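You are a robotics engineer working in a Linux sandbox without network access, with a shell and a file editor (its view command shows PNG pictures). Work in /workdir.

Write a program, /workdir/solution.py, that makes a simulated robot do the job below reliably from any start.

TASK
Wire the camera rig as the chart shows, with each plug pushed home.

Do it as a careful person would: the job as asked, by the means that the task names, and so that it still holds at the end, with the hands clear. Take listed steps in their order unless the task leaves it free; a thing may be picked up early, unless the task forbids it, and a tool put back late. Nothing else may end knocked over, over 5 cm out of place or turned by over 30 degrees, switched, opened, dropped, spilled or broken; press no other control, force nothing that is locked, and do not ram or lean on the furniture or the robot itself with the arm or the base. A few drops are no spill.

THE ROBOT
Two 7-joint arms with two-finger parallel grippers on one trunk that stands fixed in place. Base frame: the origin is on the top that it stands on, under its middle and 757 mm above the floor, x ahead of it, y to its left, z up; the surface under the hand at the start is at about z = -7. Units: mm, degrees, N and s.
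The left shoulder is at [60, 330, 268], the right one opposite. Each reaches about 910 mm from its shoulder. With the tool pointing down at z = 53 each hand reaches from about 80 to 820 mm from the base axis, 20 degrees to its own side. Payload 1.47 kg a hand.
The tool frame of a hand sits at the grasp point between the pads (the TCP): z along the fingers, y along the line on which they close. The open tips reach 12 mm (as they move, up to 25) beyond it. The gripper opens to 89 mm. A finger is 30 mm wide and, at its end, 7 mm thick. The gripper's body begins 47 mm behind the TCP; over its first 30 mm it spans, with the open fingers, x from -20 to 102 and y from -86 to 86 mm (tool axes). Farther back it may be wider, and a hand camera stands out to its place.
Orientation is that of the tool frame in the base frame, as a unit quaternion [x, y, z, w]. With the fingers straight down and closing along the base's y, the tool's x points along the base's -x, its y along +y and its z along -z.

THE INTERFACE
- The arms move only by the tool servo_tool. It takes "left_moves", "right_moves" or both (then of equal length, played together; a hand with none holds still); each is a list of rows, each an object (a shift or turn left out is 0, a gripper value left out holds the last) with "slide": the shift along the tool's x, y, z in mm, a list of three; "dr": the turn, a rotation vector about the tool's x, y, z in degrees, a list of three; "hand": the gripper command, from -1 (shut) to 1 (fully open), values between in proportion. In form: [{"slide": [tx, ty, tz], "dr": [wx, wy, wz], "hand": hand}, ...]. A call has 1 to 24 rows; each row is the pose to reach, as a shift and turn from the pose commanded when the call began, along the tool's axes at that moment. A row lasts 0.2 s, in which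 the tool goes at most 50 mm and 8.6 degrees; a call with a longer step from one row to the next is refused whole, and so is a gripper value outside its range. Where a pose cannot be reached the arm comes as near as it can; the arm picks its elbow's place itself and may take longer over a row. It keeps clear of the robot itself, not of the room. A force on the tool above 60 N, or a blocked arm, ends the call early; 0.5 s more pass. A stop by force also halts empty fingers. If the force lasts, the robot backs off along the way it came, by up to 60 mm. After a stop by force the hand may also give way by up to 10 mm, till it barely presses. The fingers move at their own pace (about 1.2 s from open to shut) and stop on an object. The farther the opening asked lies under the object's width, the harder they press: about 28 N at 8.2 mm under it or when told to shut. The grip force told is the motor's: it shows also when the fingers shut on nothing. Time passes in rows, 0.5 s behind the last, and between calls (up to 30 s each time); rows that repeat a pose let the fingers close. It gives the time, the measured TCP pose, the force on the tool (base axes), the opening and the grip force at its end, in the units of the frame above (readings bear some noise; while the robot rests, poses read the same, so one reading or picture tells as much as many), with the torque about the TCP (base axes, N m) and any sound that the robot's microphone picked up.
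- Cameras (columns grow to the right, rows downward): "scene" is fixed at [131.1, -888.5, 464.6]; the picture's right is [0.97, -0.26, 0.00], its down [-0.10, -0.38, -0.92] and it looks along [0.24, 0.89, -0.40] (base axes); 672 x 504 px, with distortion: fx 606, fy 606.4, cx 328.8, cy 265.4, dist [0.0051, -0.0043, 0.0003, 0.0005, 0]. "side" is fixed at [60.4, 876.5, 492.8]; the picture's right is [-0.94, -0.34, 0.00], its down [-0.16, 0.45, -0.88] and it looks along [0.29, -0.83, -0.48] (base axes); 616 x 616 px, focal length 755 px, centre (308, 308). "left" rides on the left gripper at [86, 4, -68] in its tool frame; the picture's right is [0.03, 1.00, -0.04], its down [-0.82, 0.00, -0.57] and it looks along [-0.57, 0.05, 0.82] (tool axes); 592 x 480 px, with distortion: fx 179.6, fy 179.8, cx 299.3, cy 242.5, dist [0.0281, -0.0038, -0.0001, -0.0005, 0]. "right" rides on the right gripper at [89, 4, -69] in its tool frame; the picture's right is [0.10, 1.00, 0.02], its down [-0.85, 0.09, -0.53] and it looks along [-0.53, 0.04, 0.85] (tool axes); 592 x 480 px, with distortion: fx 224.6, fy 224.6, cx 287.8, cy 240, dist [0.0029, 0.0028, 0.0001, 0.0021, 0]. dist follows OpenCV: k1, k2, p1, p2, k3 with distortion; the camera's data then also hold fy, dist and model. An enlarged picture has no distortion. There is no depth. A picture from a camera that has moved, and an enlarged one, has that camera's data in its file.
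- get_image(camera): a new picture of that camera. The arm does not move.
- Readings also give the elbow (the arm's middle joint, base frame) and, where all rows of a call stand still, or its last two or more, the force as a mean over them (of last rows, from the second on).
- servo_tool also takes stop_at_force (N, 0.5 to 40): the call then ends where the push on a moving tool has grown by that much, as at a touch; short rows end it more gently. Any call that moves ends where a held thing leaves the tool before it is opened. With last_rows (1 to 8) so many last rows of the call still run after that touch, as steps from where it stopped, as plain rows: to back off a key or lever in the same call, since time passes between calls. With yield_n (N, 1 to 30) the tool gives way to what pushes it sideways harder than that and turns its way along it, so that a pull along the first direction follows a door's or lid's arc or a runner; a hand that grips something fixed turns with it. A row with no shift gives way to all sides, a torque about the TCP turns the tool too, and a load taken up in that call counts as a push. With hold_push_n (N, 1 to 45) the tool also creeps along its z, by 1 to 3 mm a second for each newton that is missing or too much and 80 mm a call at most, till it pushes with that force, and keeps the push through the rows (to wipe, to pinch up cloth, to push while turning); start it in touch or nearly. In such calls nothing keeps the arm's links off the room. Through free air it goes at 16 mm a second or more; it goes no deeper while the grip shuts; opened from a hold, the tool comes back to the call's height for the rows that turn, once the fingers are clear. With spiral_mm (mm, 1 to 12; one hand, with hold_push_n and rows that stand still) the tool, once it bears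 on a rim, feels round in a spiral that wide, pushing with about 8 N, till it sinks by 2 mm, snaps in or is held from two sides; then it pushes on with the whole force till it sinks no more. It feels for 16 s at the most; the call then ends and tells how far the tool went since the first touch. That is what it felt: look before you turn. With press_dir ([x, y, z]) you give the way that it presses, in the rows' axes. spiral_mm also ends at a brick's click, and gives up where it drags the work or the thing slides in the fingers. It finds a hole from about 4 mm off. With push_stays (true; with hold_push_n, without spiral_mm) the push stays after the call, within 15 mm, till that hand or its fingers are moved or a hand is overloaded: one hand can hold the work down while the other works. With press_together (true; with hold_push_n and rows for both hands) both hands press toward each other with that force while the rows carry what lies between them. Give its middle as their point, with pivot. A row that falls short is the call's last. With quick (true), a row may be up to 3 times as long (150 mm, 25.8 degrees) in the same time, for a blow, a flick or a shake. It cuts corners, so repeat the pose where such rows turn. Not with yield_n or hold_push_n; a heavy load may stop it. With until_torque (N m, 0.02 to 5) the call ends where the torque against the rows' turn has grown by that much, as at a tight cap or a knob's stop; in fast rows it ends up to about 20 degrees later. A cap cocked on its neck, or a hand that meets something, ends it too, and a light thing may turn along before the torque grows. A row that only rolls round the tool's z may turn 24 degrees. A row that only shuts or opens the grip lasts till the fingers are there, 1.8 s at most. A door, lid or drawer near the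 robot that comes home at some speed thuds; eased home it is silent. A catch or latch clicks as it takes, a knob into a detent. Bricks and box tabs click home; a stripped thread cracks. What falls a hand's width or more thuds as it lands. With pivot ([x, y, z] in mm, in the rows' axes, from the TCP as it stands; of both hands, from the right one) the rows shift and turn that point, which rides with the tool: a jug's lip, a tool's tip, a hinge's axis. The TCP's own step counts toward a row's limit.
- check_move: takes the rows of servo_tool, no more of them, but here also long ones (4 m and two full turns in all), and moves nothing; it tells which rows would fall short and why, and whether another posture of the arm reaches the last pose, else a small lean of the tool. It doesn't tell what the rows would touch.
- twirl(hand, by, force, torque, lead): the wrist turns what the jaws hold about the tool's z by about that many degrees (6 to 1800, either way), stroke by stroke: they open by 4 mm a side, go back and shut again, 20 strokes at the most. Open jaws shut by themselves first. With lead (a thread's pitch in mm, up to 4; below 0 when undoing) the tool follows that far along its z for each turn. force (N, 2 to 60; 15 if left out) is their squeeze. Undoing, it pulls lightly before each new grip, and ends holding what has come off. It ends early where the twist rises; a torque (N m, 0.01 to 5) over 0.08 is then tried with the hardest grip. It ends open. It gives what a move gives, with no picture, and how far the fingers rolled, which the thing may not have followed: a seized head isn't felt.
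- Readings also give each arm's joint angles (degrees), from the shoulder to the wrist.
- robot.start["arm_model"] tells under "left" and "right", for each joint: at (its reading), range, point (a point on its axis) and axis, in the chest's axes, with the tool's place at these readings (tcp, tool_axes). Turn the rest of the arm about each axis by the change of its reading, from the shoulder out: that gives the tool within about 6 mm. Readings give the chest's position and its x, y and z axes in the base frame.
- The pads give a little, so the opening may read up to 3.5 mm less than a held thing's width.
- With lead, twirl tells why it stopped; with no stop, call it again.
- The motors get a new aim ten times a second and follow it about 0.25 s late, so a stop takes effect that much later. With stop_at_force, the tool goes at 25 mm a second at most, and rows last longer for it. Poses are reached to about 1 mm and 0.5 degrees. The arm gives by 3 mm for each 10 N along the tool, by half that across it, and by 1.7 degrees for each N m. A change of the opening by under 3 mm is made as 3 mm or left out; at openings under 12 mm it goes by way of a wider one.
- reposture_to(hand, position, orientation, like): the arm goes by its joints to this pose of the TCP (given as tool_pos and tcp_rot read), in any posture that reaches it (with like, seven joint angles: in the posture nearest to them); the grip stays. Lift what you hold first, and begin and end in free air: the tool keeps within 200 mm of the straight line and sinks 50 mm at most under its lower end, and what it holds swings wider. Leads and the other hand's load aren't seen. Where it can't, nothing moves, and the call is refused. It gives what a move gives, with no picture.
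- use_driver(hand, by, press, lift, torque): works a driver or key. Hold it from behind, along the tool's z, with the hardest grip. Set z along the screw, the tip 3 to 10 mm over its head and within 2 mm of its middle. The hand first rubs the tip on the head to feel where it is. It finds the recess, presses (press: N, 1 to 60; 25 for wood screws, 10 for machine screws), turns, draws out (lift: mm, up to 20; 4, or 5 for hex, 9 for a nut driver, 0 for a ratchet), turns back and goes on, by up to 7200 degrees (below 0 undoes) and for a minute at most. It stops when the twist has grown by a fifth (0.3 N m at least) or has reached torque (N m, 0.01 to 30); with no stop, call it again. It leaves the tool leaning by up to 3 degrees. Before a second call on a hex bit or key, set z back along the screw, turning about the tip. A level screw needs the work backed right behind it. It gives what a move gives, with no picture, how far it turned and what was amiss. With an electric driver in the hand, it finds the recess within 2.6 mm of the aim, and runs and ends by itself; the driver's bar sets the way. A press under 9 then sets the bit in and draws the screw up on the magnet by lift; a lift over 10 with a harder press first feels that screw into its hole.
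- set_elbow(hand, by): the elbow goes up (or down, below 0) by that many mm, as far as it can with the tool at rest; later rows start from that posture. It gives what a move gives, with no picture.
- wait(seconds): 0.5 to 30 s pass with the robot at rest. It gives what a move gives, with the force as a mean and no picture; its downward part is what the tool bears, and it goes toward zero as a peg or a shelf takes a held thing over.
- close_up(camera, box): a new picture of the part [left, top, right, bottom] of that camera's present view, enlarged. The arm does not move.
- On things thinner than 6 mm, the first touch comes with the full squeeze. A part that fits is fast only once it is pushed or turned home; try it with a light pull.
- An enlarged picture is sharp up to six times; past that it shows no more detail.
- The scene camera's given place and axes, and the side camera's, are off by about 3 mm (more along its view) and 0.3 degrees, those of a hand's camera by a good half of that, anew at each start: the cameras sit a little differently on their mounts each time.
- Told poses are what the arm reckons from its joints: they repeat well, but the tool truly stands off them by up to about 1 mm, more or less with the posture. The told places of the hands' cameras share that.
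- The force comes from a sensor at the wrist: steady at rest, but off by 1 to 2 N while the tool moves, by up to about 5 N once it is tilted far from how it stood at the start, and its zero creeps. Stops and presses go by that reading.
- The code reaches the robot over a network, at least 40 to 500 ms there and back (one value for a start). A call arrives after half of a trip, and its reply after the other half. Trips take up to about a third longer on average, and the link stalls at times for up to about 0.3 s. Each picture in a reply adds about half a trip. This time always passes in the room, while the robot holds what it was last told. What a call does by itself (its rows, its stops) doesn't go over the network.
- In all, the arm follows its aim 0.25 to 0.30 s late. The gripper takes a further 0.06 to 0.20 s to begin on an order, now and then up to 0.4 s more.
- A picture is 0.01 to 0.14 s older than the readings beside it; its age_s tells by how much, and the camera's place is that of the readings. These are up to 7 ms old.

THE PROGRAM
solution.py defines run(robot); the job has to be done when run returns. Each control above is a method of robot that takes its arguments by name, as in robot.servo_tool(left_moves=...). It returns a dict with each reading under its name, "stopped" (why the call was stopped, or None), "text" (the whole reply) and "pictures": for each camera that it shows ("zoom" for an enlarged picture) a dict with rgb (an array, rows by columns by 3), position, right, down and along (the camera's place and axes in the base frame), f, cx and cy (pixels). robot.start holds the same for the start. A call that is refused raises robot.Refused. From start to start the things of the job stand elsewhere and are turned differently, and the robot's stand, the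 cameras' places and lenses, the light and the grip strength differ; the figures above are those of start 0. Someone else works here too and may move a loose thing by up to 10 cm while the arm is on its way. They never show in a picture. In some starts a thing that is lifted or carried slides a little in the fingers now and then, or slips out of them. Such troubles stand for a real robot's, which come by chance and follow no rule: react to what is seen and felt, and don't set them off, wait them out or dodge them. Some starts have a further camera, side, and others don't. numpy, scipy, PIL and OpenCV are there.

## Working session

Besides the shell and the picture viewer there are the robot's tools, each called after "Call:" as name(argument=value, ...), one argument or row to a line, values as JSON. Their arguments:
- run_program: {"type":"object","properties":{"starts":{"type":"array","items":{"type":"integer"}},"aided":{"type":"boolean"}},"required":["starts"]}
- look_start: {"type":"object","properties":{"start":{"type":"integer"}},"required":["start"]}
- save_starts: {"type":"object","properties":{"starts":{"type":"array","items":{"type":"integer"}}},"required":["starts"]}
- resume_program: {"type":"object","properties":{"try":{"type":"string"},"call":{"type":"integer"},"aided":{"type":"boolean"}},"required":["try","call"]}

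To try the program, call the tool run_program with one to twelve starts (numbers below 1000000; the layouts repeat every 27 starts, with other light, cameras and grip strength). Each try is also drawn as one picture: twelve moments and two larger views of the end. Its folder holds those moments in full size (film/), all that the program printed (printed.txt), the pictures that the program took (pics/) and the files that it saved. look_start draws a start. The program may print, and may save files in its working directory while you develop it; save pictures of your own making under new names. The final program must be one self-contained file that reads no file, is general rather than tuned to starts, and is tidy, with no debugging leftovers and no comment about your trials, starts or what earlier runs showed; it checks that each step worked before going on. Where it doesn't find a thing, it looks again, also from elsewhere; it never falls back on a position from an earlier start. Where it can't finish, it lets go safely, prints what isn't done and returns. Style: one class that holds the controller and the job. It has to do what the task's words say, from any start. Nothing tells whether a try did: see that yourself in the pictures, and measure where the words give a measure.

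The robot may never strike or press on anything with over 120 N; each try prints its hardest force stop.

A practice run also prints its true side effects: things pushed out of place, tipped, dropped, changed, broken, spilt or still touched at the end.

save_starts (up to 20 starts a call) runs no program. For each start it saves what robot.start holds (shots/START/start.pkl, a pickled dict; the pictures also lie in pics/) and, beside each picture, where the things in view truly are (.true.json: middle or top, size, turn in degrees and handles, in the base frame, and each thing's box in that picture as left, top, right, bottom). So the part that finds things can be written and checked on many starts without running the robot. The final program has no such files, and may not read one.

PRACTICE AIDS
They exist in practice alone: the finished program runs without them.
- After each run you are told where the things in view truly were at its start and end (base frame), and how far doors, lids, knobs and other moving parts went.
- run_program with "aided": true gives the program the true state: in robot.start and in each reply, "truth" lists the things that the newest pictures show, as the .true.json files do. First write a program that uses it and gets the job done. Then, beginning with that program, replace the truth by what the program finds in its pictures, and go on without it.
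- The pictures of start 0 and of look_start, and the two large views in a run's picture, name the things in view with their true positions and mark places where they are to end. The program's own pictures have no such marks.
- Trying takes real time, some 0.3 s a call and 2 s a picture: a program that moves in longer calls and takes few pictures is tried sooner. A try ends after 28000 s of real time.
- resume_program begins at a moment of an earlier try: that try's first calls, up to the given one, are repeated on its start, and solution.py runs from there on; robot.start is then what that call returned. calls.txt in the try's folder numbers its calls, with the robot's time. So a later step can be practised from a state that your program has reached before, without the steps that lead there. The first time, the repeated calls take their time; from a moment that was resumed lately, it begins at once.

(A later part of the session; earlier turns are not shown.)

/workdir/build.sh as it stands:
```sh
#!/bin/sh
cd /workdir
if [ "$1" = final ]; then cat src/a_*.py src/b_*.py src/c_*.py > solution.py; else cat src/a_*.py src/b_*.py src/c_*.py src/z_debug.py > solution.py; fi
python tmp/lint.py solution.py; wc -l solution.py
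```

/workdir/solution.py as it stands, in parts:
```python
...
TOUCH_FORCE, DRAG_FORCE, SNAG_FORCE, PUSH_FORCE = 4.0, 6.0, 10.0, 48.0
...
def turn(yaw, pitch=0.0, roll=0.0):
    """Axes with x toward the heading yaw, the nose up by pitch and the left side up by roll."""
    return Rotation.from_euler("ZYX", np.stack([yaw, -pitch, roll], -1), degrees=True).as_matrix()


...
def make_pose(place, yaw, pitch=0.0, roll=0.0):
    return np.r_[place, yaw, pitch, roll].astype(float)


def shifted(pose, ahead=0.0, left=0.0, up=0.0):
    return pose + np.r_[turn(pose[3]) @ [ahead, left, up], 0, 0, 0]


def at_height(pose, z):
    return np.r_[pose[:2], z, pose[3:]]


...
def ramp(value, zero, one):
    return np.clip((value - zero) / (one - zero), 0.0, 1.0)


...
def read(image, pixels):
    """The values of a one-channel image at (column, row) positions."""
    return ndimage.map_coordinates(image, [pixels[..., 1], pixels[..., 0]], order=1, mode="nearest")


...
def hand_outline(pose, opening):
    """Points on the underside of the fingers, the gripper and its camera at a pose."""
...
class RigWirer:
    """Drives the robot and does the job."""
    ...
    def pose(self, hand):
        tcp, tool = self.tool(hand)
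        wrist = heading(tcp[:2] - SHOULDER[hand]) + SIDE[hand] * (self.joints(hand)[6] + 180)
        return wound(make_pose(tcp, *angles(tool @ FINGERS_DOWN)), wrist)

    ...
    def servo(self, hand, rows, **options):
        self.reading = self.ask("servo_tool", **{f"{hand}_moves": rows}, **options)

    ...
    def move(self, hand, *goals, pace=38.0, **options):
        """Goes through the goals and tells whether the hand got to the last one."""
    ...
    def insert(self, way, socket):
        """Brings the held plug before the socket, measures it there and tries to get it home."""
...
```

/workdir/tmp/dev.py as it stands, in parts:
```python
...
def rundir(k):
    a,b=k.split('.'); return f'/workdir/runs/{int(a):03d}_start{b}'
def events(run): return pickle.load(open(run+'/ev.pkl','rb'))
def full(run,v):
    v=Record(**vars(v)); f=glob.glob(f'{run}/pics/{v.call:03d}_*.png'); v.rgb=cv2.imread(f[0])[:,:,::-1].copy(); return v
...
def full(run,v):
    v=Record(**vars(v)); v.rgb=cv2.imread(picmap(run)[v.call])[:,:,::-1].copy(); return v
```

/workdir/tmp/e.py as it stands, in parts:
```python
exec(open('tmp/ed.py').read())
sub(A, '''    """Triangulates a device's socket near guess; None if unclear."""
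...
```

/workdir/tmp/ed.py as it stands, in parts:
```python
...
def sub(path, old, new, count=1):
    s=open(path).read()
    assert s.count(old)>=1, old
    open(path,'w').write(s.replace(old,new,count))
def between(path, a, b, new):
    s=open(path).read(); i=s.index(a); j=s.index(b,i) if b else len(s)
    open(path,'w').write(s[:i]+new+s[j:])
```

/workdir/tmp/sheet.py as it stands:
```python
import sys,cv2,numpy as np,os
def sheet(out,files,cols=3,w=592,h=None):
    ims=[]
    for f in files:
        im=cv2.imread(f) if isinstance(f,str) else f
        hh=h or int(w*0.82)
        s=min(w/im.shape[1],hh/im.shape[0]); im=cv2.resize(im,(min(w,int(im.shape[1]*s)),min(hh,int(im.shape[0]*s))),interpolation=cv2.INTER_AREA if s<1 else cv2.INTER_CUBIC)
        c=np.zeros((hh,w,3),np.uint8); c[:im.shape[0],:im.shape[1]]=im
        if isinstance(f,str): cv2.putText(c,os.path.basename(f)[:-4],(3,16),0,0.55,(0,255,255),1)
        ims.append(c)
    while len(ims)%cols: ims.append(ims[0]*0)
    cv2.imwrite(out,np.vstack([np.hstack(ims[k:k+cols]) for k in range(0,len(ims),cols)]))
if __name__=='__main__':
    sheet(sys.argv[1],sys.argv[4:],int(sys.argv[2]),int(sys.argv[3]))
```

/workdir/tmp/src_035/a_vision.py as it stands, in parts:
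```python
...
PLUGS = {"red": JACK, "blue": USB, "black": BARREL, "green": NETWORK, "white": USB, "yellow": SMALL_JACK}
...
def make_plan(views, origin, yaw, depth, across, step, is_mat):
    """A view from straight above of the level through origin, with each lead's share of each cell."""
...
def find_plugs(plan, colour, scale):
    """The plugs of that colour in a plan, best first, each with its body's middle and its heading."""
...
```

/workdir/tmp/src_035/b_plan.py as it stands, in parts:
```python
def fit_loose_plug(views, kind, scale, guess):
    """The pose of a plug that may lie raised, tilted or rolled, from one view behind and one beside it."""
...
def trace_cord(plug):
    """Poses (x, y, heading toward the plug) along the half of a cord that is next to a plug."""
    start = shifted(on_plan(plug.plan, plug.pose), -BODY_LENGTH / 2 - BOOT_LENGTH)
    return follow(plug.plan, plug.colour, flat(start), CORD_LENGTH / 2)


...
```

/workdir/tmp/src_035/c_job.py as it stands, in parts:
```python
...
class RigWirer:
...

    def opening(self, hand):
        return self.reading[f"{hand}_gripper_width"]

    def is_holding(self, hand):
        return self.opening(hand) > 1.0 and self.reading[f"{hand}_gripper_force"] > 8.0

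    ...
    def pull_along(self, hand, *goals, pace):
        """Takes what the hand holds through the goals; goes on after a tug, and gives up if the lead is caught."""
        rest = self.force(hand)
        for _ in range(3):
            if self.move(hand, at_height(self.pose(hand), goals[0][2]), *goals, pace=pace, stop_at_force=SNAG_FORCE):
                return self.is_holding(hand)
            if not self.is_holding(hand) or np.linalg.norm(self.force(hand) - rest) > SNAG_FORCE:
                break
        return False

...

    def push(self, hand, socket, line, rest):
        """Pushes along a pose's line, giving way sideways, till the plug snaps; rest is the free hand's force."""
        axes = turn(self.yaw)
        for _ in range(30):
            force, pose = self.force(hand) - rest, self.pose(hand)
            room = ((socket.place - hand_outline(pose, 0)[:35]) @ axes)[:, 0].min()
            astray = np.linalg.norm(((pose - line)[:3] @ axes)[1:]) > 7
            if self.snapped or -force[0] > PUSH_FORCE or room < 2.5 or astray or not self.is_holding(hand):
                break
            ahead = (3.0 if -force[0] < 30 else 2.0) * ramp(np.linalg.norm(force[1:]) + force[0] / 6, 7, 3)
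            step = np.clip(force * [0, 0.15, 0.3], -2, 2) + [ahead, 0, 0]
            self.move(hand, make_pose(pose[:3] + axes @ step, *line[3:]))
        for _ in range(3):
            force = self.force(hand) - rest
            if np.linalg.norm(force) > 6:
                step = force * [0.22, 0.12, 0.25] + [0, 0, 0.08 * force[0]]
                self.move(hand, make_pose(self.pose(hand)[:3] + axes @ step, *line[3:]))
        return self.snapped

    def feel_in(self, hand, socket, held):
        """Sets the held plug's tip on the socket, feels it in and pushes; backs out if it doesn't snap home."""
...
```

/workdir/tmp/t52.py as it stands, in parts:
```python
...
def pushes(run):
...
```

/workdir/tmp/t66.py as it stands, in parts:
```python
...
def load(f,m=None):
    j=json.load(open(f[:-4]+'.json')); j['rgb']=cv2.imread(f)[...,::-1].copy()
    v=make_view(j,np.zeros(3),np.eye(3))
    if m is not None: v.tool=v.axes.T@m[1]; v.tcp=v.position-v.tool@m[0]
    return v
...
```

```bash
cd /workdir && sed -n 464,470p runs/045_start5166/calls.txt; cat src/a_*.py src/b_*.py src/c_*.py > solution.py; cat >> solution.py <<'E'

def run(robot):
    np.set_printoptions(precision=2, suppress=True, linewidth=200)
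    j = RigWirer.__new__(RigWirer)
    j.robot = robot; j.snapped = False; j.pops = 0
    j.origin = np.array([482.1, 90.5, -2.4]); j.yaw = -0.41; j.scale = 0.98
    j.reading = robot.wait(seconds=0.5)
    h = 'left'; place = np.array([483., 191.8, 31.7])
    f0, m0 = np.array(j.reading['left_ft_force']), np.array(j.reading['left_moment'])
    def show(tag):
        p = j.pose(h); f = np.array(j.reading['left_ft_force']) - f0; m = np.array(j.reading['left_moment']) - m0
        print(tag, p, 'F', f, 'M', m, 'Mmouth', m - np.cross((place - p[:3]) / 1000, f), j.snapped)
    show('start')
    line = j.pose(h)
    j.move(h, shifted(line, 11), pace=1.0, stop_at_force=4); show('in')
    axes = turn(j.yaw)
    for k in range(10):
        force = j.force(h)
        step = np.clip(force * [0, 0.15, 0.3], -2, 2) + [3, 0, 0]
        j.move(h, make_pose(j.pose(h)[:3] + axes @ step, *line[3:])); show('push')
        if -j.force(h)[0] > 22: break
    for dy, dp in ((2,0),(-2,0),(-2,0),(2,0),(0,2),(0,-2),(0,-2),(0,2)):
        tcp, tool = j.tool(h)
        pv = ((place + [5,0,0] - tcp) @ tool).tolist()
        dr = (np.array([0, -dp, dy]) @ tool).tolist()
        j.servo(h, [{'dr': dr}] * 3, pivot=pv); show(f'wig {dy} {dp}')
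E
```

```text
464 881.6 s servo_tool
465 884.6 s servo_tool
466 884.6 s close_up
467 887.7 s servo_tool
468 890.9 s servo_tool
469 891.7 s servo_tool
470 892.5 s servo_tool
```

Call:
resume_program(
  try="045_start5166",
  call=467,
  aided=true,
)

```text
start 5166: the program ran to its end; ended at 907 s after 17 calls; force stops 0; side effects: rig red lead b is still touched; picture: runs/046_start5166/film.png
truly, at the start (base frame, mm): red lead middle [305.0, 376.0, 3.0]; red plug middle [427.0, 344.0, 5.0], turned -124.0 degrees; red plug middle [413.0, 287.0, 5.0], turned -123.0 degrees; blue lead middle [270.0, 411.0, 1.0]; blue plug middle [348.0, 513.0, 4.0], turned -58.0 degrees; blue plug middle [395.0, 439.0, 4.0], turned -58.0 degrees; black lead middle [314.0, 154.0, 1.0]; black plug middle [432.0, 204.0, 5.0], turned -87.0 degrees; black plug middle [437.0, 116.0, 5.0], turned -87.0 degrees; green lead middle [213.0, -22.0, 1.0]; green plug middle [328.0, -31.0, 4.0], turned -83.0 degrees; green plug middle [340.0, 4.0, 4.0], turned -87.0 degrees; white lead middle [306.0, 142.0, 2.0]; white plug middle [392.0, 36.0, 4.0], turned -129.0 degrees; white plug middle [443.0, 174.0, 4.0], turned -98.0 degrees; yellow lead middle [256.0, -301.0, 1.0]
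truly, at the end (base frame, mm): red lead middle [364.0, 341.0, 14.0]; red plug middle [478.0, 480.0, 31.0], turned -90.0 degrees; red plug middle [461.0, 194.0, 32.0], turned -91.0 degrees; blue lead middle [260.0, 438.0, 1.0]; blue plug middle [350.0, 521.0, 4.0], turned -77.0 degrees; blue plug middle [395.0, 439.0, 4.0], turned -66.0 degrees; black lead middle [353.0, 209.0, 12.0]; black plug middle [467.0, 290.0, 30.0], turned -90.0 degrees; black plug middle [466.0, 111.0, 31.0], turned -91.0 degrees; green lead middle [351.0, -20.0, 12.0]; green plug middle [466.0, -110.0, 31.0], turned -91.0 degrees; green plug middle [467.0, 69.0, 31.0], turned -90.0 degrees; white lead middle [356.0, -87.0, 15.0]; white plug middle [463.0, -204.0, 31.0], turned -93.0 degrees; white plug middle [465.0, 28.0, 31.0], turned -90.0 degrees; yellow plug middle [465.0, -299.0, 31.0], turned -91.0 degrees
start [422.   193.2   52.    -0.46  -0.     0.11] F [0. 0. 0.] M [0. 0. 0.] Mmouth [0. 0. 0.] False
in [433.   193.1   52.3   -0.46  -0.     0.11] F [0.2 0.2 0.1] M [-0.03  0.03  0.  ] Mmouth [-0.03  0.04 -0.01] False
push [436.5  193.2   52.3   -0.34   0.11   0.23] F [-0.6  1.6  1.3] M [ 0.01 -0.01  0.05] Mmouth [-0.02  0.04 -0.02] False
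push [439.1  193.6   52.8   -0.57  -0.11  -0.23] F [-0.6  2.6  1. ] M [0.04 0.   0.09] Mmouth [-0.01  0.03 -0.02] False
push [440.7  193.4   52.8   -0.46  -0.23   0.11] F [-4.6  1.9  2.3] M [-0.03 -0.15  0.06] Mmouth [-0.07 -0.15 -0.01] False
push [440.7  193.3   52.7   -0.57  -0.12   0.46] F [-8.6  3.8  2.4] M [0.01 0.03 0.1 ] Mmouth [-0.07 -0.05 -0.05] False
push [440.7  193.5   52.7   -0.69  -0.23  -0.  ] F [-14.7   2.3   4.8] M [ 0.11 -0.06  0.17] Mmouth [ 0.07 -0.17  0.1 ] False
push [440.7  193.5   52.7   -0.69  -0.23  -0.  ] F [-19.8   2.8   3.1] M [-0.02 -0.08 -0.01] Mmouth [-0.07 -0.36 -0.09] False
push [440.8  193.5   52.7   -0.57  -0.34  -0.  ] F [-25.1   3.6   3.7] M [-0.08  0.05  0.05] Mmouth [-0.15 -0.32 -0.06] False
wig 2 0 [440.9  192.9   52.7    0.57  -0.46   0.35] F [-25.5   5.    4.2] M [ 0.01  0.07 -0.37] Mmouth [-0.09 -0.29 -0.55] False
wig -2 0 [441.   192.9   52.7   -0.23  -0.46   0.34] F [-23.8   0.4   2.4] M [0.18 0.18 0.25] Mmouth [ 0.17 -0.22  0.26] False
wig -2 0 [441.2  193.4   52.7   -1.37  -0.69   0.45] F [-24.9  -0.5   2.1] M [0.06 0.09 0.52] Mmouth [ 0.07 -0.35  0.58] False
wig 2 0 [441.5  193.5   52.7   -0.57  -0.69   0.23] F [-24.5   3.6   3.3] M [ 0.06  0.15 -0.03] Mmouth [-0.01 -0.23 -0.14] False
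wig 0 2 [445.   193.5   50.5   -0.57   1.6   -0.11] F [-12.4  -0.5  -3.9] M [-0.02  0.25 -0.04] Mmouth [-0.02 -0.13  0.  ] False
wig 0 -2 [445.4  193.5   50.7   -0.34   0.46   0.  ] F [-11.5  -0.4  -8.2] M [-0.02 -0.34 -0.05] Mmouth [-0.03 -0.87 -0.02] False
wig 0 -2 [446.4  193.5   50.8   -0.35  -1.37  -0.12] F [-12.  -2. -10.] M [-0.01 -0.32 -0.07] Mmouth [ 0.01 -0.92  0.02] False
wig 0 2 [446.5  193.6   50.4   -0.57  -0.69   0.34] F [-10.5  -0.6  -6.8] M [ 0.    0.41 -0.01] Mmouth [-0.   -0.03  0.03] False
```

```bash
cd /workdir && cat > tmp/e1.py <<'E'
exec(open('tmp/ed.py').read())
sub(A,'''def at_height(pose, z):''','''def rocked(pose, pivot, pitch):
    """The pose with its nose turned up by pitch, round a point."""
    arm = (pose[:3] - pivot) @ turn(*pose[3:])
    tilt = pose[3:] + [0, pitch, 0]
    return make_pose(pivot + turn(*tilt) @ arm, *tilt)


def at_height(pose, z):''')
sub(C,'''    def opening(self, hand):''','''    def torque(self, hand, point):
        """The torque on the tool about a point, in N m and in the rig's axes."""
        arm = (self.pose(hand)[:3] - point) @ turn(self.yaw) / 1000
        return np.array(self.reading[f"{hand}_moment"]) @ turn(self.yaw) + np.cross(arm, self.force(hand))

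    def opening(self, hand):''')
between(C,'    def push(self','        for _ in range(3):\n            force = self.force(hand) - rest','''    def push(self, hand, socket, line, rest):
        """Pushes along a pose's line till the plug snaps; rest is the free hand's force.

        The hand gives way sideways, and tilts with a plug that is cocked in its socket.
        """
        axes, pitch = turn(self.yaw), line[4]
        for _ in range(30):
            force, pose = self.force(hand) - rest, self.pose(hand)
            room = ((socket.place - hand_outline(pose, 0)[:35]) @ axes)[:, 0].min()
            astray = np.linalg.norm(((pose - line)[:3] @ axes)[1:]) > 7
            if self.snapped or -force[0] > PUSH_FORCE or room < 2.5 or astray or not self.is_holding(hand):
                break
            ahead = (3.0 if -force[0] < 30 else 2.0) * ramp(np.linalg.norm(force[1:]) + force[0] / 6, 7, 3)
            step = np.clip(force * [0, 0.15, 0.3], -2, 2) + [ahead, 0, 0]
            cocked = -self.torque(hand, socket.place)[1]
            rock = np.sign(cocked) * ramp(abs(cocked), 0.15, 0.3) * ramp(-force[0], 10, 18)
            rock = np.clip(line[4] + rock, max(pitch - 5, -6), pitch + 7) - line[4]
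            self.move(hand, rocked(make_pose(pose[:3] + axes @ step, *line[3:]), socket.place, rock))
            line = rocked(line, socket.place, rock)
''')
E
cat tmp/ed.py; python tmp/e1.py; grep -n "def push" -A32 src/c_job.py
cat > tmp/x_push.py <<'E'

def run(robot):
    np.set_printoptions(precision=2, suppress=True, linewidth=200)
    j = RigWirer.__new__(RigWirer)
    j.robot = robot; j.snapped = False; j.pops = 0
    j.origin = np.array([482.1, 90.5, -2.4]); j.yaw = -0.41; j.scale = 0.98
    j.reading = robot.wait(seconds=0.5)
    h = 'left'; place = np.array([483., 191.8, 31.7])
    mv = j.move
    def move(*a, **k):
        r = mv(*a, **k); print(j.pose(h), 'F', j.force(h).round(1), 'M', j.torque(h, place), j.snapped); return r
    j.move = move
    print(j.reading['left_moment'], j.force(h))
    rest = j.force(h); line = shifted(j.pose(h), 6)
    j.move(h, shifted(line, 5), pace=1.0, stop_at_force=4)
    print(j.push(h, Record(place=place), line, rest))
E
cat src/a_*.py src/b_*.py src/c_*.py tmp/x_push.py > solution.py
```

```text
A,B,C,Z='/workdir/src/a_vision.py','/workdir/src/b_plan.py','/workdir/src/c_job.py','/workdir/src/z_debug.py'
def sub(path, old, new, count=1):
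    s=open(path).read()
    assert s.count(old)>=1, old
    open(path,'w').write(s.replace(old,new,count))
def between(path, a, b, new):
    s=open(path).read(); i=s.index(a); j=s.index(b,i) if b else len(s)
    open(path,'w').write(s[:i]+new+s[j:])
627:    def push(self, hand, socket, line, rest):
628-        """Pushes along a pose's line till the plug snaps; rest is the free hand's force.
629-
630-        The hand gives way sideways, and tilts with a plug that is cocked in its socket.
631-        """
632-        axes, pitch = turn(self.yaw), line[4]
633-        for _ in range(30):
634-            force, pose = self.force(hand) - rest, self.pose(hand)
635-            room = ((socket.place - hand_outline(pose, 0)[:35]) @ axes)[:, 0].min()
636-            astray = np.linalg.norm(((pose - line)[:3] @ axes)[1:]) > 7
637-            if self.snapped or -force[0] > PUSH_FORCE or room < 2.5 or astray or not self.is_holding(hand):
638-                break
639-            ahead = (3.0 if -force[0] < 30 else 2.0) * ramp(np.linalg.norm(force[1:]) + force[0] / 6, 7, 3)
640-            step = np.clip(force * [0, 0.15, 0.3], -2, 2) + [ahead, 0, 0]
641-            cocked = -self.torque(hand, socket.place)[1]
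642-            rock = np.sign(cocked) * ramp(abs(cocked), 0.15, 0.3) * ramp(-force[0], 10, 18)
643-            rock = np.clip(line[4] + rock, max(pitch - 5, -6), pitch + 7) - line[4]
644-            self.move(hand, rocked(make_pose(pose[:3] + axes @ step, *line[3:]), socket.place, rock))
645-            line = rocked(line, socket.place, rock)
646-        for _ in range(3):
647-            force = self.force(hand) - rest
648-            if np.linalg.norm(force) > 6:
649-                step = force * [0.22, 0.12, 0.25] + [0, 0, 0.08 * force[0]]
650-                self.move(hand, make_pose(self.pose(hand)[:3] + axes @ step, *line[3:]))
651-        return self.snapped
652-
653-    def feel_in(self, hand, socket, held):
654-        """Sets the held plug's tip on the socket, feels it in and pushes; backs out if it doesn't snap home."""
655-        yaw, pitch = wrap(self.yaw, self.pose(hand)[3]), 0.0 if -7 < held.pitch < 3 else max(-held.pitch, -6)
656-        mouth = make_pose(socket.place + SAG * UP - turn(yaw, pitch) @ held.tip, yaw, pitch)
657-        if not self.pull_along(hand, shifted(mouth, -6), pace=10.0):
658-            return False
659-        self.ease_elbow(hand)
```

Call:
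resume_program(
  try="045_start5166",
  call=467,
  aided=true,
)

```text
start 5166: the program ran to its end; ended at 907 s after 20 calls; force stops 0; side effects: rig red lead b is still touched; picture: runs/047_start5166/film.png
truly, at the start (base frame, mm): red lead middle [305.0, 376.0, 3.0]; red plug middle [427.0, 344.0, 5.0], turned -124.0 degrees; red plug middle [413.0, 287.0, 5.0], turned -123.0 degrees; blue lead middle [270.0, 411.0, 1.0]; blue plug middle [348.0, 513.0, 4.0], turned -58.0 degrees; blue plug middle [395.0, 439.0, 4.0], turned -58.0 degrees; black lead middle [314.0, 154.0, 1.0]; black plug middle [432.0, 204.0, 5.0], turned -87.0 degrees; black plug middle [437.0, 116.0, 5.0], turned -87.0 degrees; green lead middle [213.0, -22.0, 1.0]; green plug middle [328.0, -31.0, 4.0], turned -83.0 degrees; green plug middle [340.0, 4.0, 4.0], turned -87.0 degrees; white lead middle [306.0, 142.0, 2.0]; white plug middle [392.0, 36.0, 4.0], turned -129.0 degrees; white plug middle [443.0, 174.0, 4.0], turned -98.0 degrees; yellow lead middle [256.0, -301.0, 1.0]
truly, at the end (base frame, mm): red lead middle [371.0, 338.0, 14.0]; red plug middle [478.0, 480.0, 31.0], turned -90.0 degrees; red plug middle [475.0, 194.0, 31.0], turned -91.0 degrees; blue lead middle [260.0, 438.0, 1.0]; blue plug middle [350.0, 521.0, 4.0], turned -77.0 degrees; blue plug middle [395.0, 439.0, 4.0], turned -66.0 degrees; black lead middle [353.0, 209.0, 12.0]; black plug middle [467.0, 290.0, 30.0], turned -90.0 degrees; black plug middle [466.0, 111.0, 31.0], turned -91.0 degrees; green lead middle [351.0, -20.0, 12.0]; green plug middle [466.0, -110.0, 31.0], turned -91.0 degrees; green plug middle [467.0, 69.0, 31.0], turned -90.0 degrees; white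 lead middle [356.0, -87.0, 15.0]; white plug middle [463.0, -204.0, 31.0], turned -93.0 degrees; white plug middle [465.0, 28.0, 31.0], turned -90.0 degrees; yellow lead middle [368.0, -155.0, 14.0]
[0.05, 0.0, 0.0] [-0.2 -0.1 -0.3]
[433.   192.7   52.4   -0.46  -0.     0.11] F [0.2 0.1 0. ] M [ 0.01  0.05 -0.01] False
[436.7  193.    52.3   -0.23   0.11   0.23] F [0.7 2.7 0.4] M [ 0.05  0.03 -0.01] False
[438.9  193.4   52.8   -0.46  -0.23  -0.23] F [-2.   3.5  1.8] M [-0. -0. -0.] False
[440.4  193.6   52.6   -0.8   -0.23  -0.12] F [-1.8  2.2  0.8] M [ 0.03 -0.05 -0.  ] False
[440.6  193.4   52.4   -0.69  -0.     0.46] F [-6.6  3.4  0.6] M [-0.01 -0.1  -0.01] False
[440.8  193.4   52.4   -0.57  -0.     0.34] F [-13.1   3.1   3.6] M [ 0.08 -0.25 -0.15] False
[440.8  193.4   52.4   -0.46  -0.12   0.34] F [-19.7   3.9   4.8] M [ 0.02 -0.48 -0.1 ] False
[441.1  193.4   51.9   -0.34   0.46  -0.46] F [-21.4   1.    2.2] M [ 0.05 -0.06  0.04] False
[441.6  193.4   51.5   -0.69   1.14   0.24] F [-25.2   3.    1.3] M [-0.14 -0.22 -0.06] False
[442.1  193.1   51.5   -0.81   1.49   0.47] F [-29.9   0.7   2.4] M [ 0.1  -0.2   0.08] False
[442.4  193.    51.4   -0.35   1.72   0.12] F [-34.2   2.    2.9] M [ 0.02 -0.19 -0.03] False
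[443.1  193.6   50.9   -0.57   2.29  -0.1 ] F [-35.6   1.    1.4] M [ 0.08 -0.18  0.12] False
[443.1  193.5   50.9   -0.46   2.18   0.01] F [-38.8   2.5   1.9] M [-0.01 -0.43 -0.03] False
[444.8  193.3   50.4   -0.35   2.86   0.12] F [-36.   -0.1  -3. ] M [ 0.   -0.3   0.05] False
[453.3  193.8   49.1   -0.69   4.81   0.14] F [-22.6  -1.7  -7.8] M [0.05 0.01 0.09] False
[459.1  193.7   48.9   -0.34   5.16  -0.1 ] F [-17.5  -2.   -6.1] M [ 0.01  0.11 -0.01] True
[459.4  193.4   49.    -0.36   5.04   0.36] F [-14.8  -0.4  -0.3] M [-0.01 -0.02  0.01] True
[459.5  193.6   49.    -0.34   5.04  -0.1 ] F [-7.8 -2.8 -1.5] M [ 0.01  0.07 -0.02] True
[459.5  193.6   49.2   -0.45   4.7   -0.33] F [-5.9 -1.7  0.1] M [ 0.03 -0.05 -0.04] True
True
```

```bash
cd /workdir && tail -1 runs/045_start5166/log.txt | grep -o "{'left.*"; grep -E "fit look_in_hand|> plug_in|< fetch" runs/045_start5166/log.txt | sed -E 's/.*plug_in \[\{colour=(\w+).*/\1/; s/.*fetch \{hand=(\w+).*/\1/' | cut -c1-100 | tr '\n' ' ' | sed 's/true None/\n/g' | cut -c1-200; python - <<'E'
import pickle,numpy as np
R=pickle.load(open('/workdir/tmp/pushes.pkl','rb'))
for col in ('red','blue','black','green','white','yellow'):
    print(col,np.percentile([r['pitch'] for r in R if r['col']==col],[1,5,25,50,75,95,99]).round(1))
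X=[r for r in R if r['col']=='red']
for lo,hi in ((-20,-7),(-7,-5),(-5,-3),(-3,-1),(-1,1),(1,3),(3,20)):
    Y=[r for r in X if lo<r['pitch']<=hi]
    print(lo,hi,len(Y),np.round(sorted([(-r['s'][r['s'][:,0]<15,3]).max(initial=0) for r in Y])).astype(int).tolist())
E
```

```text
{'left': array([-1.9, -0.3,  1.8,  0.4, -0. ,  0.2]), 'right': array([ 2.9,  0.9, -3.1,  0.4,  0.1,  0.1])} real 1694 cpu 25
black left [53 84]   fit look_in_hand [ 2.9 -0.3  0.2 -0.4 -4.6  0. ] 0.49 
 black left [82 126]   fit look_in_hand [ 0.4 -0.1  0.3 -0.2  2.2  0. ] 0.77 
 green right [110 176]   fit look_in_hand [-0.5  0.4  1.1 -0.1 -3.8 -0.3] 0.97 
 green left [138 236]   fit look_in_hand [-1.4 -0.7  1.8 -0.1 -2.5 -0.1] 0.95 
 yellow right [168 294]   fit look_in_hand [0.4 0.1 0.7 0.  0.3 0.1] 0.83 
 yellow right [199 346]   fit look_in_hand [ 1.7  0.4  0.5 -0.5 -0.2  0.1] 1.00 
 white left white [248 467] < fetch None white right [263 492]   fit look_in_hand [ 2.   0.2  0.2 -0.2  0.7 -0.1] 0.58 
 white [292 562] < fetch None white [309 599] < fetch None white left white left [344 677]   fit look_in_hand [ 0.8 -0.2  0.2  0.   2.1 -0.1] 0.73 
 red left [374 733]   fit look_in_hand [ 1.1 -0.   0.2 -0.3  2.4  0. ] 0.73 
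 red left red left [428 847]   fit look_in_hand [ 3.1 -0.1 -1.1 -0.8  6.1  0. ] 0.71 
 [466 885]   fit look_in_hand [ 1.5 -0.2  0.2 -0.6 -0.1  0. ] 0.73 
 [504 923]   fit look_in_hand [ 1.2 -0.4  0.2 -0.5  0.6  0.1] 0.67 
 red left [563 1002]   fit look_in_hand [ 2.1 -0.2  0.3 -0.2 -0.9  0. ] 0.73 
 [601 1038]   fit look_in_hand [ 1.7 -0.1  0.1 -0.1 -2.6 -0.1] 0.74 
 [606 1042]   fit look_in_hand [ 1.9 -0.2  0.1 -0.4 -2.4  0. ] 0.71 
 red left red left [653 1143]   fit look_in_hand [-0.9 -0.5  1.2 -0.3 -0.8 -0. ] 0.80 
 blue [680 1187] < fetch None blue left blue left [707 1244]   fit look_in_hand [-1.3 -0.3  1.6 -0.  -2.6  0.1] 0.75 
 blue left [733 1304]   fit look_in_hand [-2.4 -0.2  1.7  0.2 -2.5 -0.1] 0.94 
 
red [-5.3 -3.9 -2.2 -1.7 -1.   1.5  3.9]
blue [-5.1 -4.6 -3.7 -3.1 -2.3 -0.2  4.9]
black [-5.8 -4.1 -1.9 -0.9  0.2  2.9  6.4]
green [-5.6 -4.5 -3.9 -3.6 -3.2 -1.8  0.6]
white [-6.7 -5.3 -3.9 -3.6 -2.9  1.4  4.7]
yellow [-3.3 -1.9 -0.9 -0.5  0.2  1.6  2.1]
-20 -7 1 [22]
-7 -5 2 [0, 13]
-5 -3 17 [0, 0, 1, 3, 5, 7, 7, 7, 10, 23, 24, 24, 30, 32, 35, 45, 46]
-3 -1 108 [0, 0, 0, 0, 0, 0, 0, 0, 0, 0, 0, 0, 0, 0, 0, 0, 0, 0, 0, 0, 0, 0, 0, 0, 0, 0, 1, 1, 1, 1, 1, 1, 1, 1, 1, 2, 2, 2, 2, 2, 2, 2, 2, 2, 2, 3, 3, 3, 3, 3, 3, 4, 4, 4, 4, 4, 4, 4, 4, 4, 4, 4, 4, 4, 4, 4, 4, 5, 5, 5, 5, 5, 5, 5, 5, 5, 5, 5, 5, 6, 6, 6, 6, 6, 6, 6, 6, 6, 6, 7, 7, 7, 7, 7, 7, 7, 7, 7, 8, 8, 8, 8, 8, 8, 8, 9, 9, 14]
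-1 1 27 [0, 0, 0, 1, 2, 3, 3, 4, 4, 4, 5, 5, 5, 5, 6, 6, 6, 6, 7, 7, 7, 8, 8, 13, 39, 40, 41]
1 3 10 [0, 0, 0, 1, 5, 6, 7, 8, 19, 45]
3 20 2 [23, 41]
```

```bash
cd /workdir && cat > tmp/e1.py <<'E'
exec(open('tmp/ed.py').read())
between(C,'            ahead = (3.0 if','            self.move(hand, rocked','''            cocked = -self.torque(hand, socket.place)[1]
            rock = 1.5 * np.sign(cocked) * ramp(abs(cocked), 0.1, 0.3) * ramp(-force[0], 7, 13)
            rock = np.clip(line[4] + rock, max(pitch - 5, -6), pitch + 8) - line[4]
            ahead = (3.0 if -force[0] < 30 else 2.0) * ramp(np.linalg.norm(force[1:]) + force[0] / 6, 7, 3)
            step = np.clip(force * [0, 0.15, 0.3], -2, 2) + [max(0, ahead - abs(rock)), 0, 0]
''')
E
python tmp/e1.py; cat src/a_*.py src/b_*.py src/c_*.py tmp/x_push.py > solution.py
```

```text
(no output)
```

Call:
resume_program(
  try="045_start5166",
  call=467,
)

```text
start 5166: the program ran to its end; ended at 907 s after 20 calls; force stops 0; side effects: rig red lead b is still touched; picture: runs/048_start5166/film.png
truly, at the start (base frame, mm): red lead middle [305.0, 376.0, 3.0]; red plug middle [427.0, 344.0, 5.0], turned -124.0 degrees; red plug middle [413.0, 287.0, 5.0], turned -123.0 degrees; blue lead middle [270.0, 411.0, 1.0]; blue plug middle [348.0, 513.0, 4.0], turned -58.0 degrees; blue plug middle [395.0, 439.0, 4.0], turned -58.0 degrees; black lead middle [314.0, 154.0, 1.0]; black plug middle [432.0, 204.0, 5.0], turned -87.0 degrees; black plug middle [437.0, 116.0, 5.0], turned -87.0 degrees; green lead middle [213.0, -22.0, 1.0]; green plug middle [328.0, -31.0, 4.0], turned -83.0 degrees; green plug middle [340.0, 4.0, 4.0], turned -87.0 degrees; white lead middle [306.0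, 142.0, 2.0]; white plug middle [392.0, 36.0, 4.0], turned -129.0 degrees; white plug middle [443.0, 174.0, 4.0], turned -98.0 degrees; yellow lead middle [256.0, -301.0, 1.0]
truly, at the end (base frame, mm): red lead middle [372.0, 338.0, 14.0]; red plug middle [478.0, 480.0, 31.0], turned -90.0 degrees; red plug middle [476.0, 194.0, 30.0], turned -90.0 degrees; blue lead middle [260.0, 438.0, 1.0]; blue plug middle [350.0, 521.0, 4.0], turned -77.0 degrees; blue plug middle [395.0, 439.0, 4.0], turned -66.0 degrees; black lead middle [353.0, 209.0, 12.0]; black plug middle [467.0, 290.0, 30.0], turned -90.0 degrees; black plug middle [466.0, 111.0, 31.0], turned -91.0 degrees; green lead middle [351.0, -20.0, 12.0]; green plug middle [466.0, -110.0, 31.0], turned -91.0 degrees; green plug middle [467.0, 69.0, 31.0], turned -90.0 degrees; white lead middle [356.0, -87.0, 15.0]; white plug middle [463.0, -204.0, 31.0], turned -93.0 degrees; white plug middle [465.0, 28.0, 31.0], turned -90.0 degrees; yellow lead middle [368.0, -155.0, 14.0]
[0.05, 0.0, 0.0] [-0.2 -0.1 -0.3]
[433.   192.7   52.4   -0.46  -0.     0.11] F [0.2 0.1 0. ] M [ 0.01  0.05 -0.01] False
[436.7  193.    52.3   -0.23   0.11   0.23] F [0.7 2.7 0.4] M [ 0.05  0.03 -0.01] False
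[438.9  193.4   52.8   -0.46  -0.23  -0.23] F [-2.   3.5  1.8] M [-0. -0. -0.] False
[440.4  193.6   52.6   -0.8   -0.23  -0.12] F [-1.8  2.2  0.8] M [ 0.03 -0.05 -0.  ] False
[440.6  193.4   52.4   -0.69  -0.     0.46] F [-6.6  3.4  0.6] M [-0.01 -0.1  -0.01] False
[440.8  193.4   52.4   -0.57  -0.     0.34] F [-13.1   3.1   3.6] M [ 0.08 -0.25 -0.15] False
[441.   193.2   52.    -0.34   0.34  -0.23] F [-14.8   1.3   1.4] M [ 0.02 -0.09 -0.01] False
[442.2  193.3   51.6   -0.46   0.92   0.12] F [-17.1   1.   -0.9] M [ 0.02 -0.27  0.09] False
[445.9  193.6   50.2   -0.81   2.63   0.25] F [-10.3   0.4  -2.8] M [ 0.03 -0.03  0.02] False
[448.7  193.3   50.    -0.11   2.52   0.  ] F [-11.9  -0.3  -2.6] M [ 0.   -0.09  0.  ] False
[449.8  193.1   49.6   -0.47   2.4    0.35] F [-20.8   2.4   6.7] M [ 0.04 -0.39  0.13] False
[450.3  193.5   49.1   -0.46   3.09   0.01] F [-13.4  -0.2  -4. ] M [-0.02  0.09 -0.  ] False
[451.4  193.3   48.2   -0.34   4.01   0.01] F [-18.5   0.7   0.2] M [ 0.09 -0.01  0.05] False
[454.7  193.6   48.7   -0.69   3.67   0.02] F [-18.2   0.8  -0.2] M [0.   0.01 0.03] False
[457.3  193.3   48.5   -0.58   3.9    0.13] F [-18.5   0.2  -0.2] M [ 0.06 -0.01  0.03] False
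[460.1  193.4   48.7   -0.58   3.78   0.25] F [-21.2   0.9   0.8] M [ 0.04 -0.01  0.05] True
[460.   193.4   48.6   -0.46   4.01   0.13] F [-12.4  -0.5  -1.3] M [0.01 0.18 0.03] True
[459.9  193.4   48.4   -0.46   4.24   0.02] F [-8.   0.   0.7] M [ 0.04  0.19 -0.04] True
[459.9  193.4   48.4   -0.34   4.36   0.01] F [-5.2 -1.6 -0.9] M [ 0.03  0.04 -0.02] True
True
```

```bash
cd /workdir && ./build.sh final; tail -1 runs/045_start5151/log.txt | grep -o "{'left.*"; python tmp/brief.py runs/045_start5151 | sed -E 's/( -?[0-9.]+\/[0-9]+){7,}//' | cut -c1-170 | head -60
```

```text
1594 solution.py
{'left': array([-2.4, -3.3,  0.7,  0. ,  0.9,  0.2]), 'right': array([-0.2, -2.4,  1. ,  0.3,  0.2,  0.2])} real 5540 cpu 273
== runs/045_start5151
< choose_order [green, black, white, blue, red, yellow]
47 gre(392,-78,-44) 1.30>LAN c.40 L20@0 L H(2,-0,5).57 P(2,2,-1) snap
79 gre(317,-131,-52) 1.34>NETWORK c.84 R H(-1,1,-3).92 P(6,-1,0) snap
111 bla(402,142,27) 1.14>POWER c.02(z15,p-5,r-62) MISS
139 bla(280,192,170) 0.62>POWER c.13(z-4,p-1,r29) MISS
168 bla(388,136,30) 0.95>DC IN c.00 MISS
196 bla(464,538,81) 0.00>POWER MISS
225 bla(417,153,30) 0.00>DC IN MISS
255 bla(413,150,30) 0.00>DC IN MISS
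280 bla(484,537,81) 0.00>POWER MISS
287 whi(414,-18,17) 1.34>CAMERA B c.86 L13@0 R H(1,-0,-1).70 snap
309 whi(465,76,51) 1.32>USB 2 MISS
316 whi(466,76,51) 1.31>USB 2 MISS
323 whi(466,76,51) 1.32>USB 2 MISS
337 whi(466,76,51) 1.31>USB 2 MISS
343 whi(466,76,51) 1.32>USB 2 MISS
354 whi(466,77,51) 1.31>USB 2 MISS
360 whi(466,76,51) 1.32>USB 2 MISS
386 blu(374,422,-25) 0.84>USB 1 c.46 Lb H(-2,-0,22).56 H(1,1,-4).53 P(4,0,1) snap
434 blu(435,448,48) 0.00>CAMERA A MISS
460 blu(436,450,54) 0.00>CAMERA A MISS
489 blu(434,447,51) 0.00>CAMERA A MISS
519 blu(437,451,51) 0.00>CAMERA A MISS
544 blu(435,448,51) 0.00>CAMERA A MISS
577 blu(437,451,51) 0.00>CAMERA A MISS
602 blu(434,448,51) 0.00>CAMERA A MISS
631 yel(339,-178,-4) 1.32>FORCE c.80 R H(0,1,0).93 snap
654 yel(286,-274,-69) 1.31>LOAD CEL c.87 R H(0,1,0).00 P(4,-1,0) snap gap0.7/.70 gap0.5/.84 gap0.1/.63 gap0.3/.82 gap1.1/.30 gap0.5/.54
701 bla(387,136,30) 0.88>POWER MISS
723 bla(402,143,27) 1.12>POWER MISS
740 bla(389,137,30) 0.97>POWER MISS
762 bla(402,143,27) 1.15>DC IN MISS
779 bla(388,136,30) 0.91>DC IN c.08(z13,p2,r16) MISS
807 bla(282,191,169) 0.64>POWER c.12(z-3,p-1,r-31) MISS
836 bla(401,144,31) 1.13>DC IN MISS
843 whi(466,76,51) 1.32>USB 2 MISS
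854 whi(466,77,51) 1.32>USB 2 MISS
860 whi(466,77,51) 1.32>USB 2 MISS
871 whi(466,76,51) 1.32>USB 2 MISS
877 whi(466,76,51) 1.32>USB 2 MISS
888 whi(466,76,51) 1.32>USB 2 MISS
894 whi(466,76,51) 1.32>USB 2 MISS
920 blu(435,449,51) 0.00>CAMERA A MISS
953 blu(432,444,48) 0.00>CAMERA A MISS
978 blu(436,450,51) 0.00>CAMERA A MISS
1004 blu(396,190,162) 0.00>CAMERA A MISS
1031 blu(436,449,51) 0.00>CAMERA A MISS
1064 blu(434,449,54) 0.00>CAMERA A MISS
1089 blu(435,448,51) 0.00>CAMERA A MISS gap0.9/.69 gap0.4/.84 gap0.4/.62 gap-0.1/.81 gap1.3/.35 gap0.3/.51
1146 bla(402,142,27) 1.12>POWER MISS
1168 bla(400,142,27) 1.11>POWER MISS
1193 bla(401,142,27) 1.10>DC IN MISS
1218 bla(388,136,30) 0.95>DC IN MISS
1243 bla(402,142,27) 1.13>DC IN MISS
1265 bla(388,136,30) 0.94>POWER MISS
1282 bla(387,136,30) 0.91>POWER MISS
1289 whi(466,76,51) 1.32>USB 2 MISS
1300 whi(466,76,51) 1.32>USB 2 L11@-0 R-cord-drag
1317 whi(440,45,56) 1.29>USB 2 R-cord-drag
```

```bash
cd /workdir && cat tmp/crop.py | head -40; cat > tmp/t72.py <<'E'
import sys,pickle,glob,json,numpy as np,cv2
sys.path.insert(0,'/workdir')
import solution as S
d='runs/045_start5151'
ev=pickle.load(open(d+'/ev.pkl','rb'))
print(len(ev),[ (e['tag'],e['call'],e.get('where')) for e in ev[:30]])
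E
python tmp/t72.py
```

```text
exec(open('/workdir/tmp/dev.py').read())
# usage: crop.py run calls(,) x0 x1 y0 y1 cols step : overview plans, cropped to a base-frame window
k=sys.argv[1]; run=rundir(k); E=events(run); x0,x1,y0,y1,cols=map(int,sys.argv[3:8]); step=float(sys.argv[8]); ims=[]
for c in sys.argv[2].split(','):
    n=int(c); S=[e for e in E if e['tag']=='plan' and e['where']=='overview' and e['call']<=n][-2:]
    x,y=np.meshgrid(np.arange(x1,x0,-step),np.arange(y1,y0,-step),indexing='ij'); P=np.stack([x,y,0*x+S[-1]['rig'].origin[2]+5],-1)
    im=np.zeros(P.shape,np.uint8)
    for e in S:
        if S[-1]['call']-e['call']>8: continue
        for v in e['views']:
            col,s=rectify(full(run,v),P)
            if s.any(): im[s]=np.clip(col[s][:,::-1]*1.5,0,255)
    cv2.putText(im,f"{k}:{S[-1]['call']}",(3,14),0,0.5,(0,255,255),1); ims.append(im)
sheet('/workdir/tmp/a.png',ims,cols,ims[0].shape[1],ims[0].shape[0])
849 [('plan', 39, 'overview'), ('plan', 43, 'overview'), ('plan', 47, 'overview'), ('plan', 52, 'close_look'), ('fit', 52, 'close_look'), ('landing', 52, None), ('fit', 59, 'look_in_hand'), ('plan', 79, 'overview'), ('plan', 83, 'close_look'), ('fit', 83, 'close_look'), ('landing', 83, None), ('fit', 90, 'look_in_hand'), ('plan', 99, 'overview'), ('plan', 103, 'overview'), ('plan', 107, 'overview'), ('plan', 111, 'overview'), ('plan', 116, 'close_look'), ('fit', 116, 'close_look'), ('plan', 119, 'overview'), ('plan', 123, 'overview'), ('plan', 127, 'overview'), ('plan', 131, 'overview'), ('plan', 135, 'overview'), ('plan', 139, 'overview'), ('plan', 144, 'close_look'), ('fit', 144, 'close_look'), ('plan', 148, 'overview'), ('plan', 152, 'overview'), ('plan', 156, 'overview'), ('plan', 160, 'overview')]
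```

```bash
cd /workdir && cat tmp/dev.py | head -40; cat > tmp/t72.py <<'E'
exec(open('/workdir/tmp/dev.py').read())
run=rundir('45.5151'); E=events(run)
def unclip(rgb):
    r,g,b=np.moveaxis(rgb.astype(np.float32)+1,-1,0)
    g=np.maximum(g, ramp(g,235,250)*r*1.15)
    b=np.maximum(b, ramp(b,235,250)*g*np.clip(g/r,1,1.8)**1.0)
    out=np.stack([r,g,b],-1)*(1+0.15*ramp(rgb.min(-1),235,250))[...,None]
    return (out/2).clip(0,255).astype(np.uint8)
ims=[]
def ismat(rig):
    j=RigWirer.__new__(RigWirer); j.origin,j.yaw=rig.origin,rig.yaw; return j.is_mat
e=E[1]
vs=[full(run,v) for v in e['views']]
for mode in (0,1):
    if mode:
        for v in vs: v.rgb=unclip(v.rgb)
    plan=make_plan(vs,*e['args'],ismat(e['rig']))
    for c in PLUGS: print(mode,c,[(p.pose[[0,1,3]].round().tolist(),round(p.score,2),len(trace_cord(p))) for p in find_plugs(plan,c,e['rig'].scale)])
ims+=[v.rgb[::-1,::-1,::-1] for v in vs]
n=0
for e in E:
    if e['tag']=='fit' and e['where']=='close_look':
        vs=[full(run,v) for v in e['views']]
        if np.median(vs[0].rgb)<200: continue
        for v in vs: v.rgb=unclip(v.rgb)
        f=fit_loose_plug(vs,e['kind'],e['scale'],e['guess'])
        print(e['call'],e['colour'],e['guess'].round(),round(e['fit'].seen,2),round(f.seen,2),f.pose.round(1))
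        if n<7: ims.append(vs[0].rgb[::-1,::-1,::-1])
        n+=1
        if n>14: break
sheet('/workdir/tmp/a.png',ims,3,480,400)
E
python tmp/t72.py
```

```text
import sys,time,glob,os,pickle,json; sys.path.insert(0,'/workdir/tmp'); sys.path.insert(0,'/workdir/src')
import numpy as np, cv2
from sheet import sheet
np.set_printoptions(precision=2,suppress=True,linewidth=200)
for f in sorted(glob.glob('/workdir/src/[a-c]_*.py')): exec(compile(open(f).read(),f,'exec'))
BGR={'red':(0,0,255),'blue':(255,80,0),'black':(200,0,200),'green':(0,220,0),'white':(255,255,255),'yellow':(0,230,255)}
def old(e):
    v=e['view']; return Record(rgb=v['rgb'],position=v['pos'],axes=v['axes'],focal=np.diag(v['K'])[:2],centre=v['K'][:2,2],dist=v['dist'],tcp=e['pose'][0],tool=e['pose'][1])
def olddata(run): return pickle.load(open(run+'/data.pkl','rb'))
def up(im): return np.ascontiguousarray(im.transpose(1,0,2)[::-1,::-1])
def drawplan(plan,plugs=(),labels=False):
    im=np.clip(plan.rgb[:,:,::-1]*(110/plan.rgb.mean()),0,255).astype(np.uint8).copy()
    if labels:
        im=np.clip(sum(plan.shares[c][...,None]*np.array(BGR[c]) for c in BGR)+40*plan.seen[...,None],0,255).astype(np.uint8).copy()
    for p in plugs:
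        k=PLUGS[p.colour]; w=k.width/2
        o=np.array([[16+k.pin,0],[16,0],[16,w],[-16,w],[-16,-w],[16,-w],[16,0]])
        q=cells(plan,placed(flat(p.pose)[None],o))[0]
        cv2.polylines(im,[(q*16).astype(np.int32)],False,(255,255,0),1,cv2.LINE_AA,4)
    return im
def drawplan(plan,plugs=(),views=None):
    if views is None:
        im=np.clip(sum(plan.shares[c][...,None]*np.array(BGR[c]) for c in BGR)+30,0,255).astype(np.uint8).copy()
    else:
        im=np.zeros(plan.points.shape,np.uint8)
        for v in views:
            c,s=rectify(v,plan.points)
            if s.any(): im[s]=np.clip(c[s][:,::-1]*(110/c[s].mean()),0,255)
    for p in plugs:
        k=PLUGS[p.colour]; w=k.width/2
        o=np.array([[16+k.pin,0],[16,0],[16,w],[-16,w],[-16,-w],[16,-w],[16,0]])
        q=cells(plan,placed(flat(p.pose)[None],o))[0]
        cv2.polylines(im,[(q*16).astype(np.int32)],False,(255,255,0),1,cv2.LINE_AA,4)
    return im
def drawfit(v,kind,scale,f,text='',crop=None):
    im=np.clip(v.rgb[:,:,::-1]*min(2.2,90/v.rgb.mean()),0,255).astype(np.uint8).copy()
    P,N=plug_outline(v,kind,scale,f.pose[:3],turn(*f.pose[3:])); Q=project(v,f.pose[:3]+P@turn(*f.pose[3:]).T)
    for q in Q: cv2.circle(im,tuple(int(a) for a in (q*16)),12,(0,255,255),-1,cv2.LINE_AA,4)
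    if crop:
        c=Q.mean(0); r=int(np.abs(Q-c).max()*crop); im=cv2.resize(cv2.getRectSubPix(im,(2*r,2*r),(float(c[0]),float(c[1]))),(400,400))
0 red []
0 blue []
0 black []
0 green []
0 white []
0 yellow []
1 red []
1 blue []
1 black []
1 green []
1 white []
1 yellow []
52 green [392. -78.  -1. -44.   0.   0.] 0.4 0.71 [391.8 -76.8  -2.  -44.2  -4.5   4.8]
116 black [402. 142.  -1.  27.   0.   0.] 0.02 0.56 [399.6 143.7  -1.   30.    0.1 -44.8]
144 black [280. 192.  -1. 170.   0.   0.] 0.13 0.04 [283.9 189.5   4.8 179.8  -0.5  38.2]
173 black [388. 136.  -1.  30.   0.   0.] 0.0 0.24 [396.2 142.    1.2  29.3   0.4  14.3]
392 blue [374. 422.  -1. -25.   0.   0.] 0.46 0.6 [378.4 428.8  -2.7 -14.7  -4.    3.7]
784 black [388. 136.  -1.  30.   0.   0.] 0.08 0.24 [391.8 139.8   0.8  28.5   2.8  55.6]
812 black [282. 191.  -1. 169.   0.   0.] 0.12 0.04 [283.3 189.9   1.6 179.7   5.2 -43.3]
1338 white [398.  10.  -1.  47.   0.   0.] 0.28 0.23 [395.7  -6.1  12.6  30.6  13.1  89.4]
1347 white [398.  10.  -1.  47.   0.   0.] 0.15 0.2 [390.3  -7.4  21.2  31.9  10.9  67.5]
1763 black [402. 143.  -1.  27.   0.   0.] 0.01 0.53 [399.7 143.7  -0.9  30.   -0.3 -42.6]
1798 black [282. 191.  -1. 169.   0.   0.] 0.16 0.05 [289.  189.8  -3.6 174.9  -3.9 -46.2]
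2325 white [399.  10.  -1.  46.   0.   0.] 0.22 0.2 [393.9  -4.3  11.2  28.8   9.3 -61.2]
2624 black [443.  60.  -1.   3.   0.   0.] 0.08 0.46 [441.7  61.1  -0.7   2.8   0.3  45.6]
2710 black [443.  60.  -1.   3.   0.   0.] 0.09 0.47 [441.5  61.3  -0.2   3.    0.8  19.3]
3040 blue [317.  66.  -1. 137.   0.   0.] 0.23 0.35 [319.6  62.8   7.1 133.5  -9.5  92.2]
```

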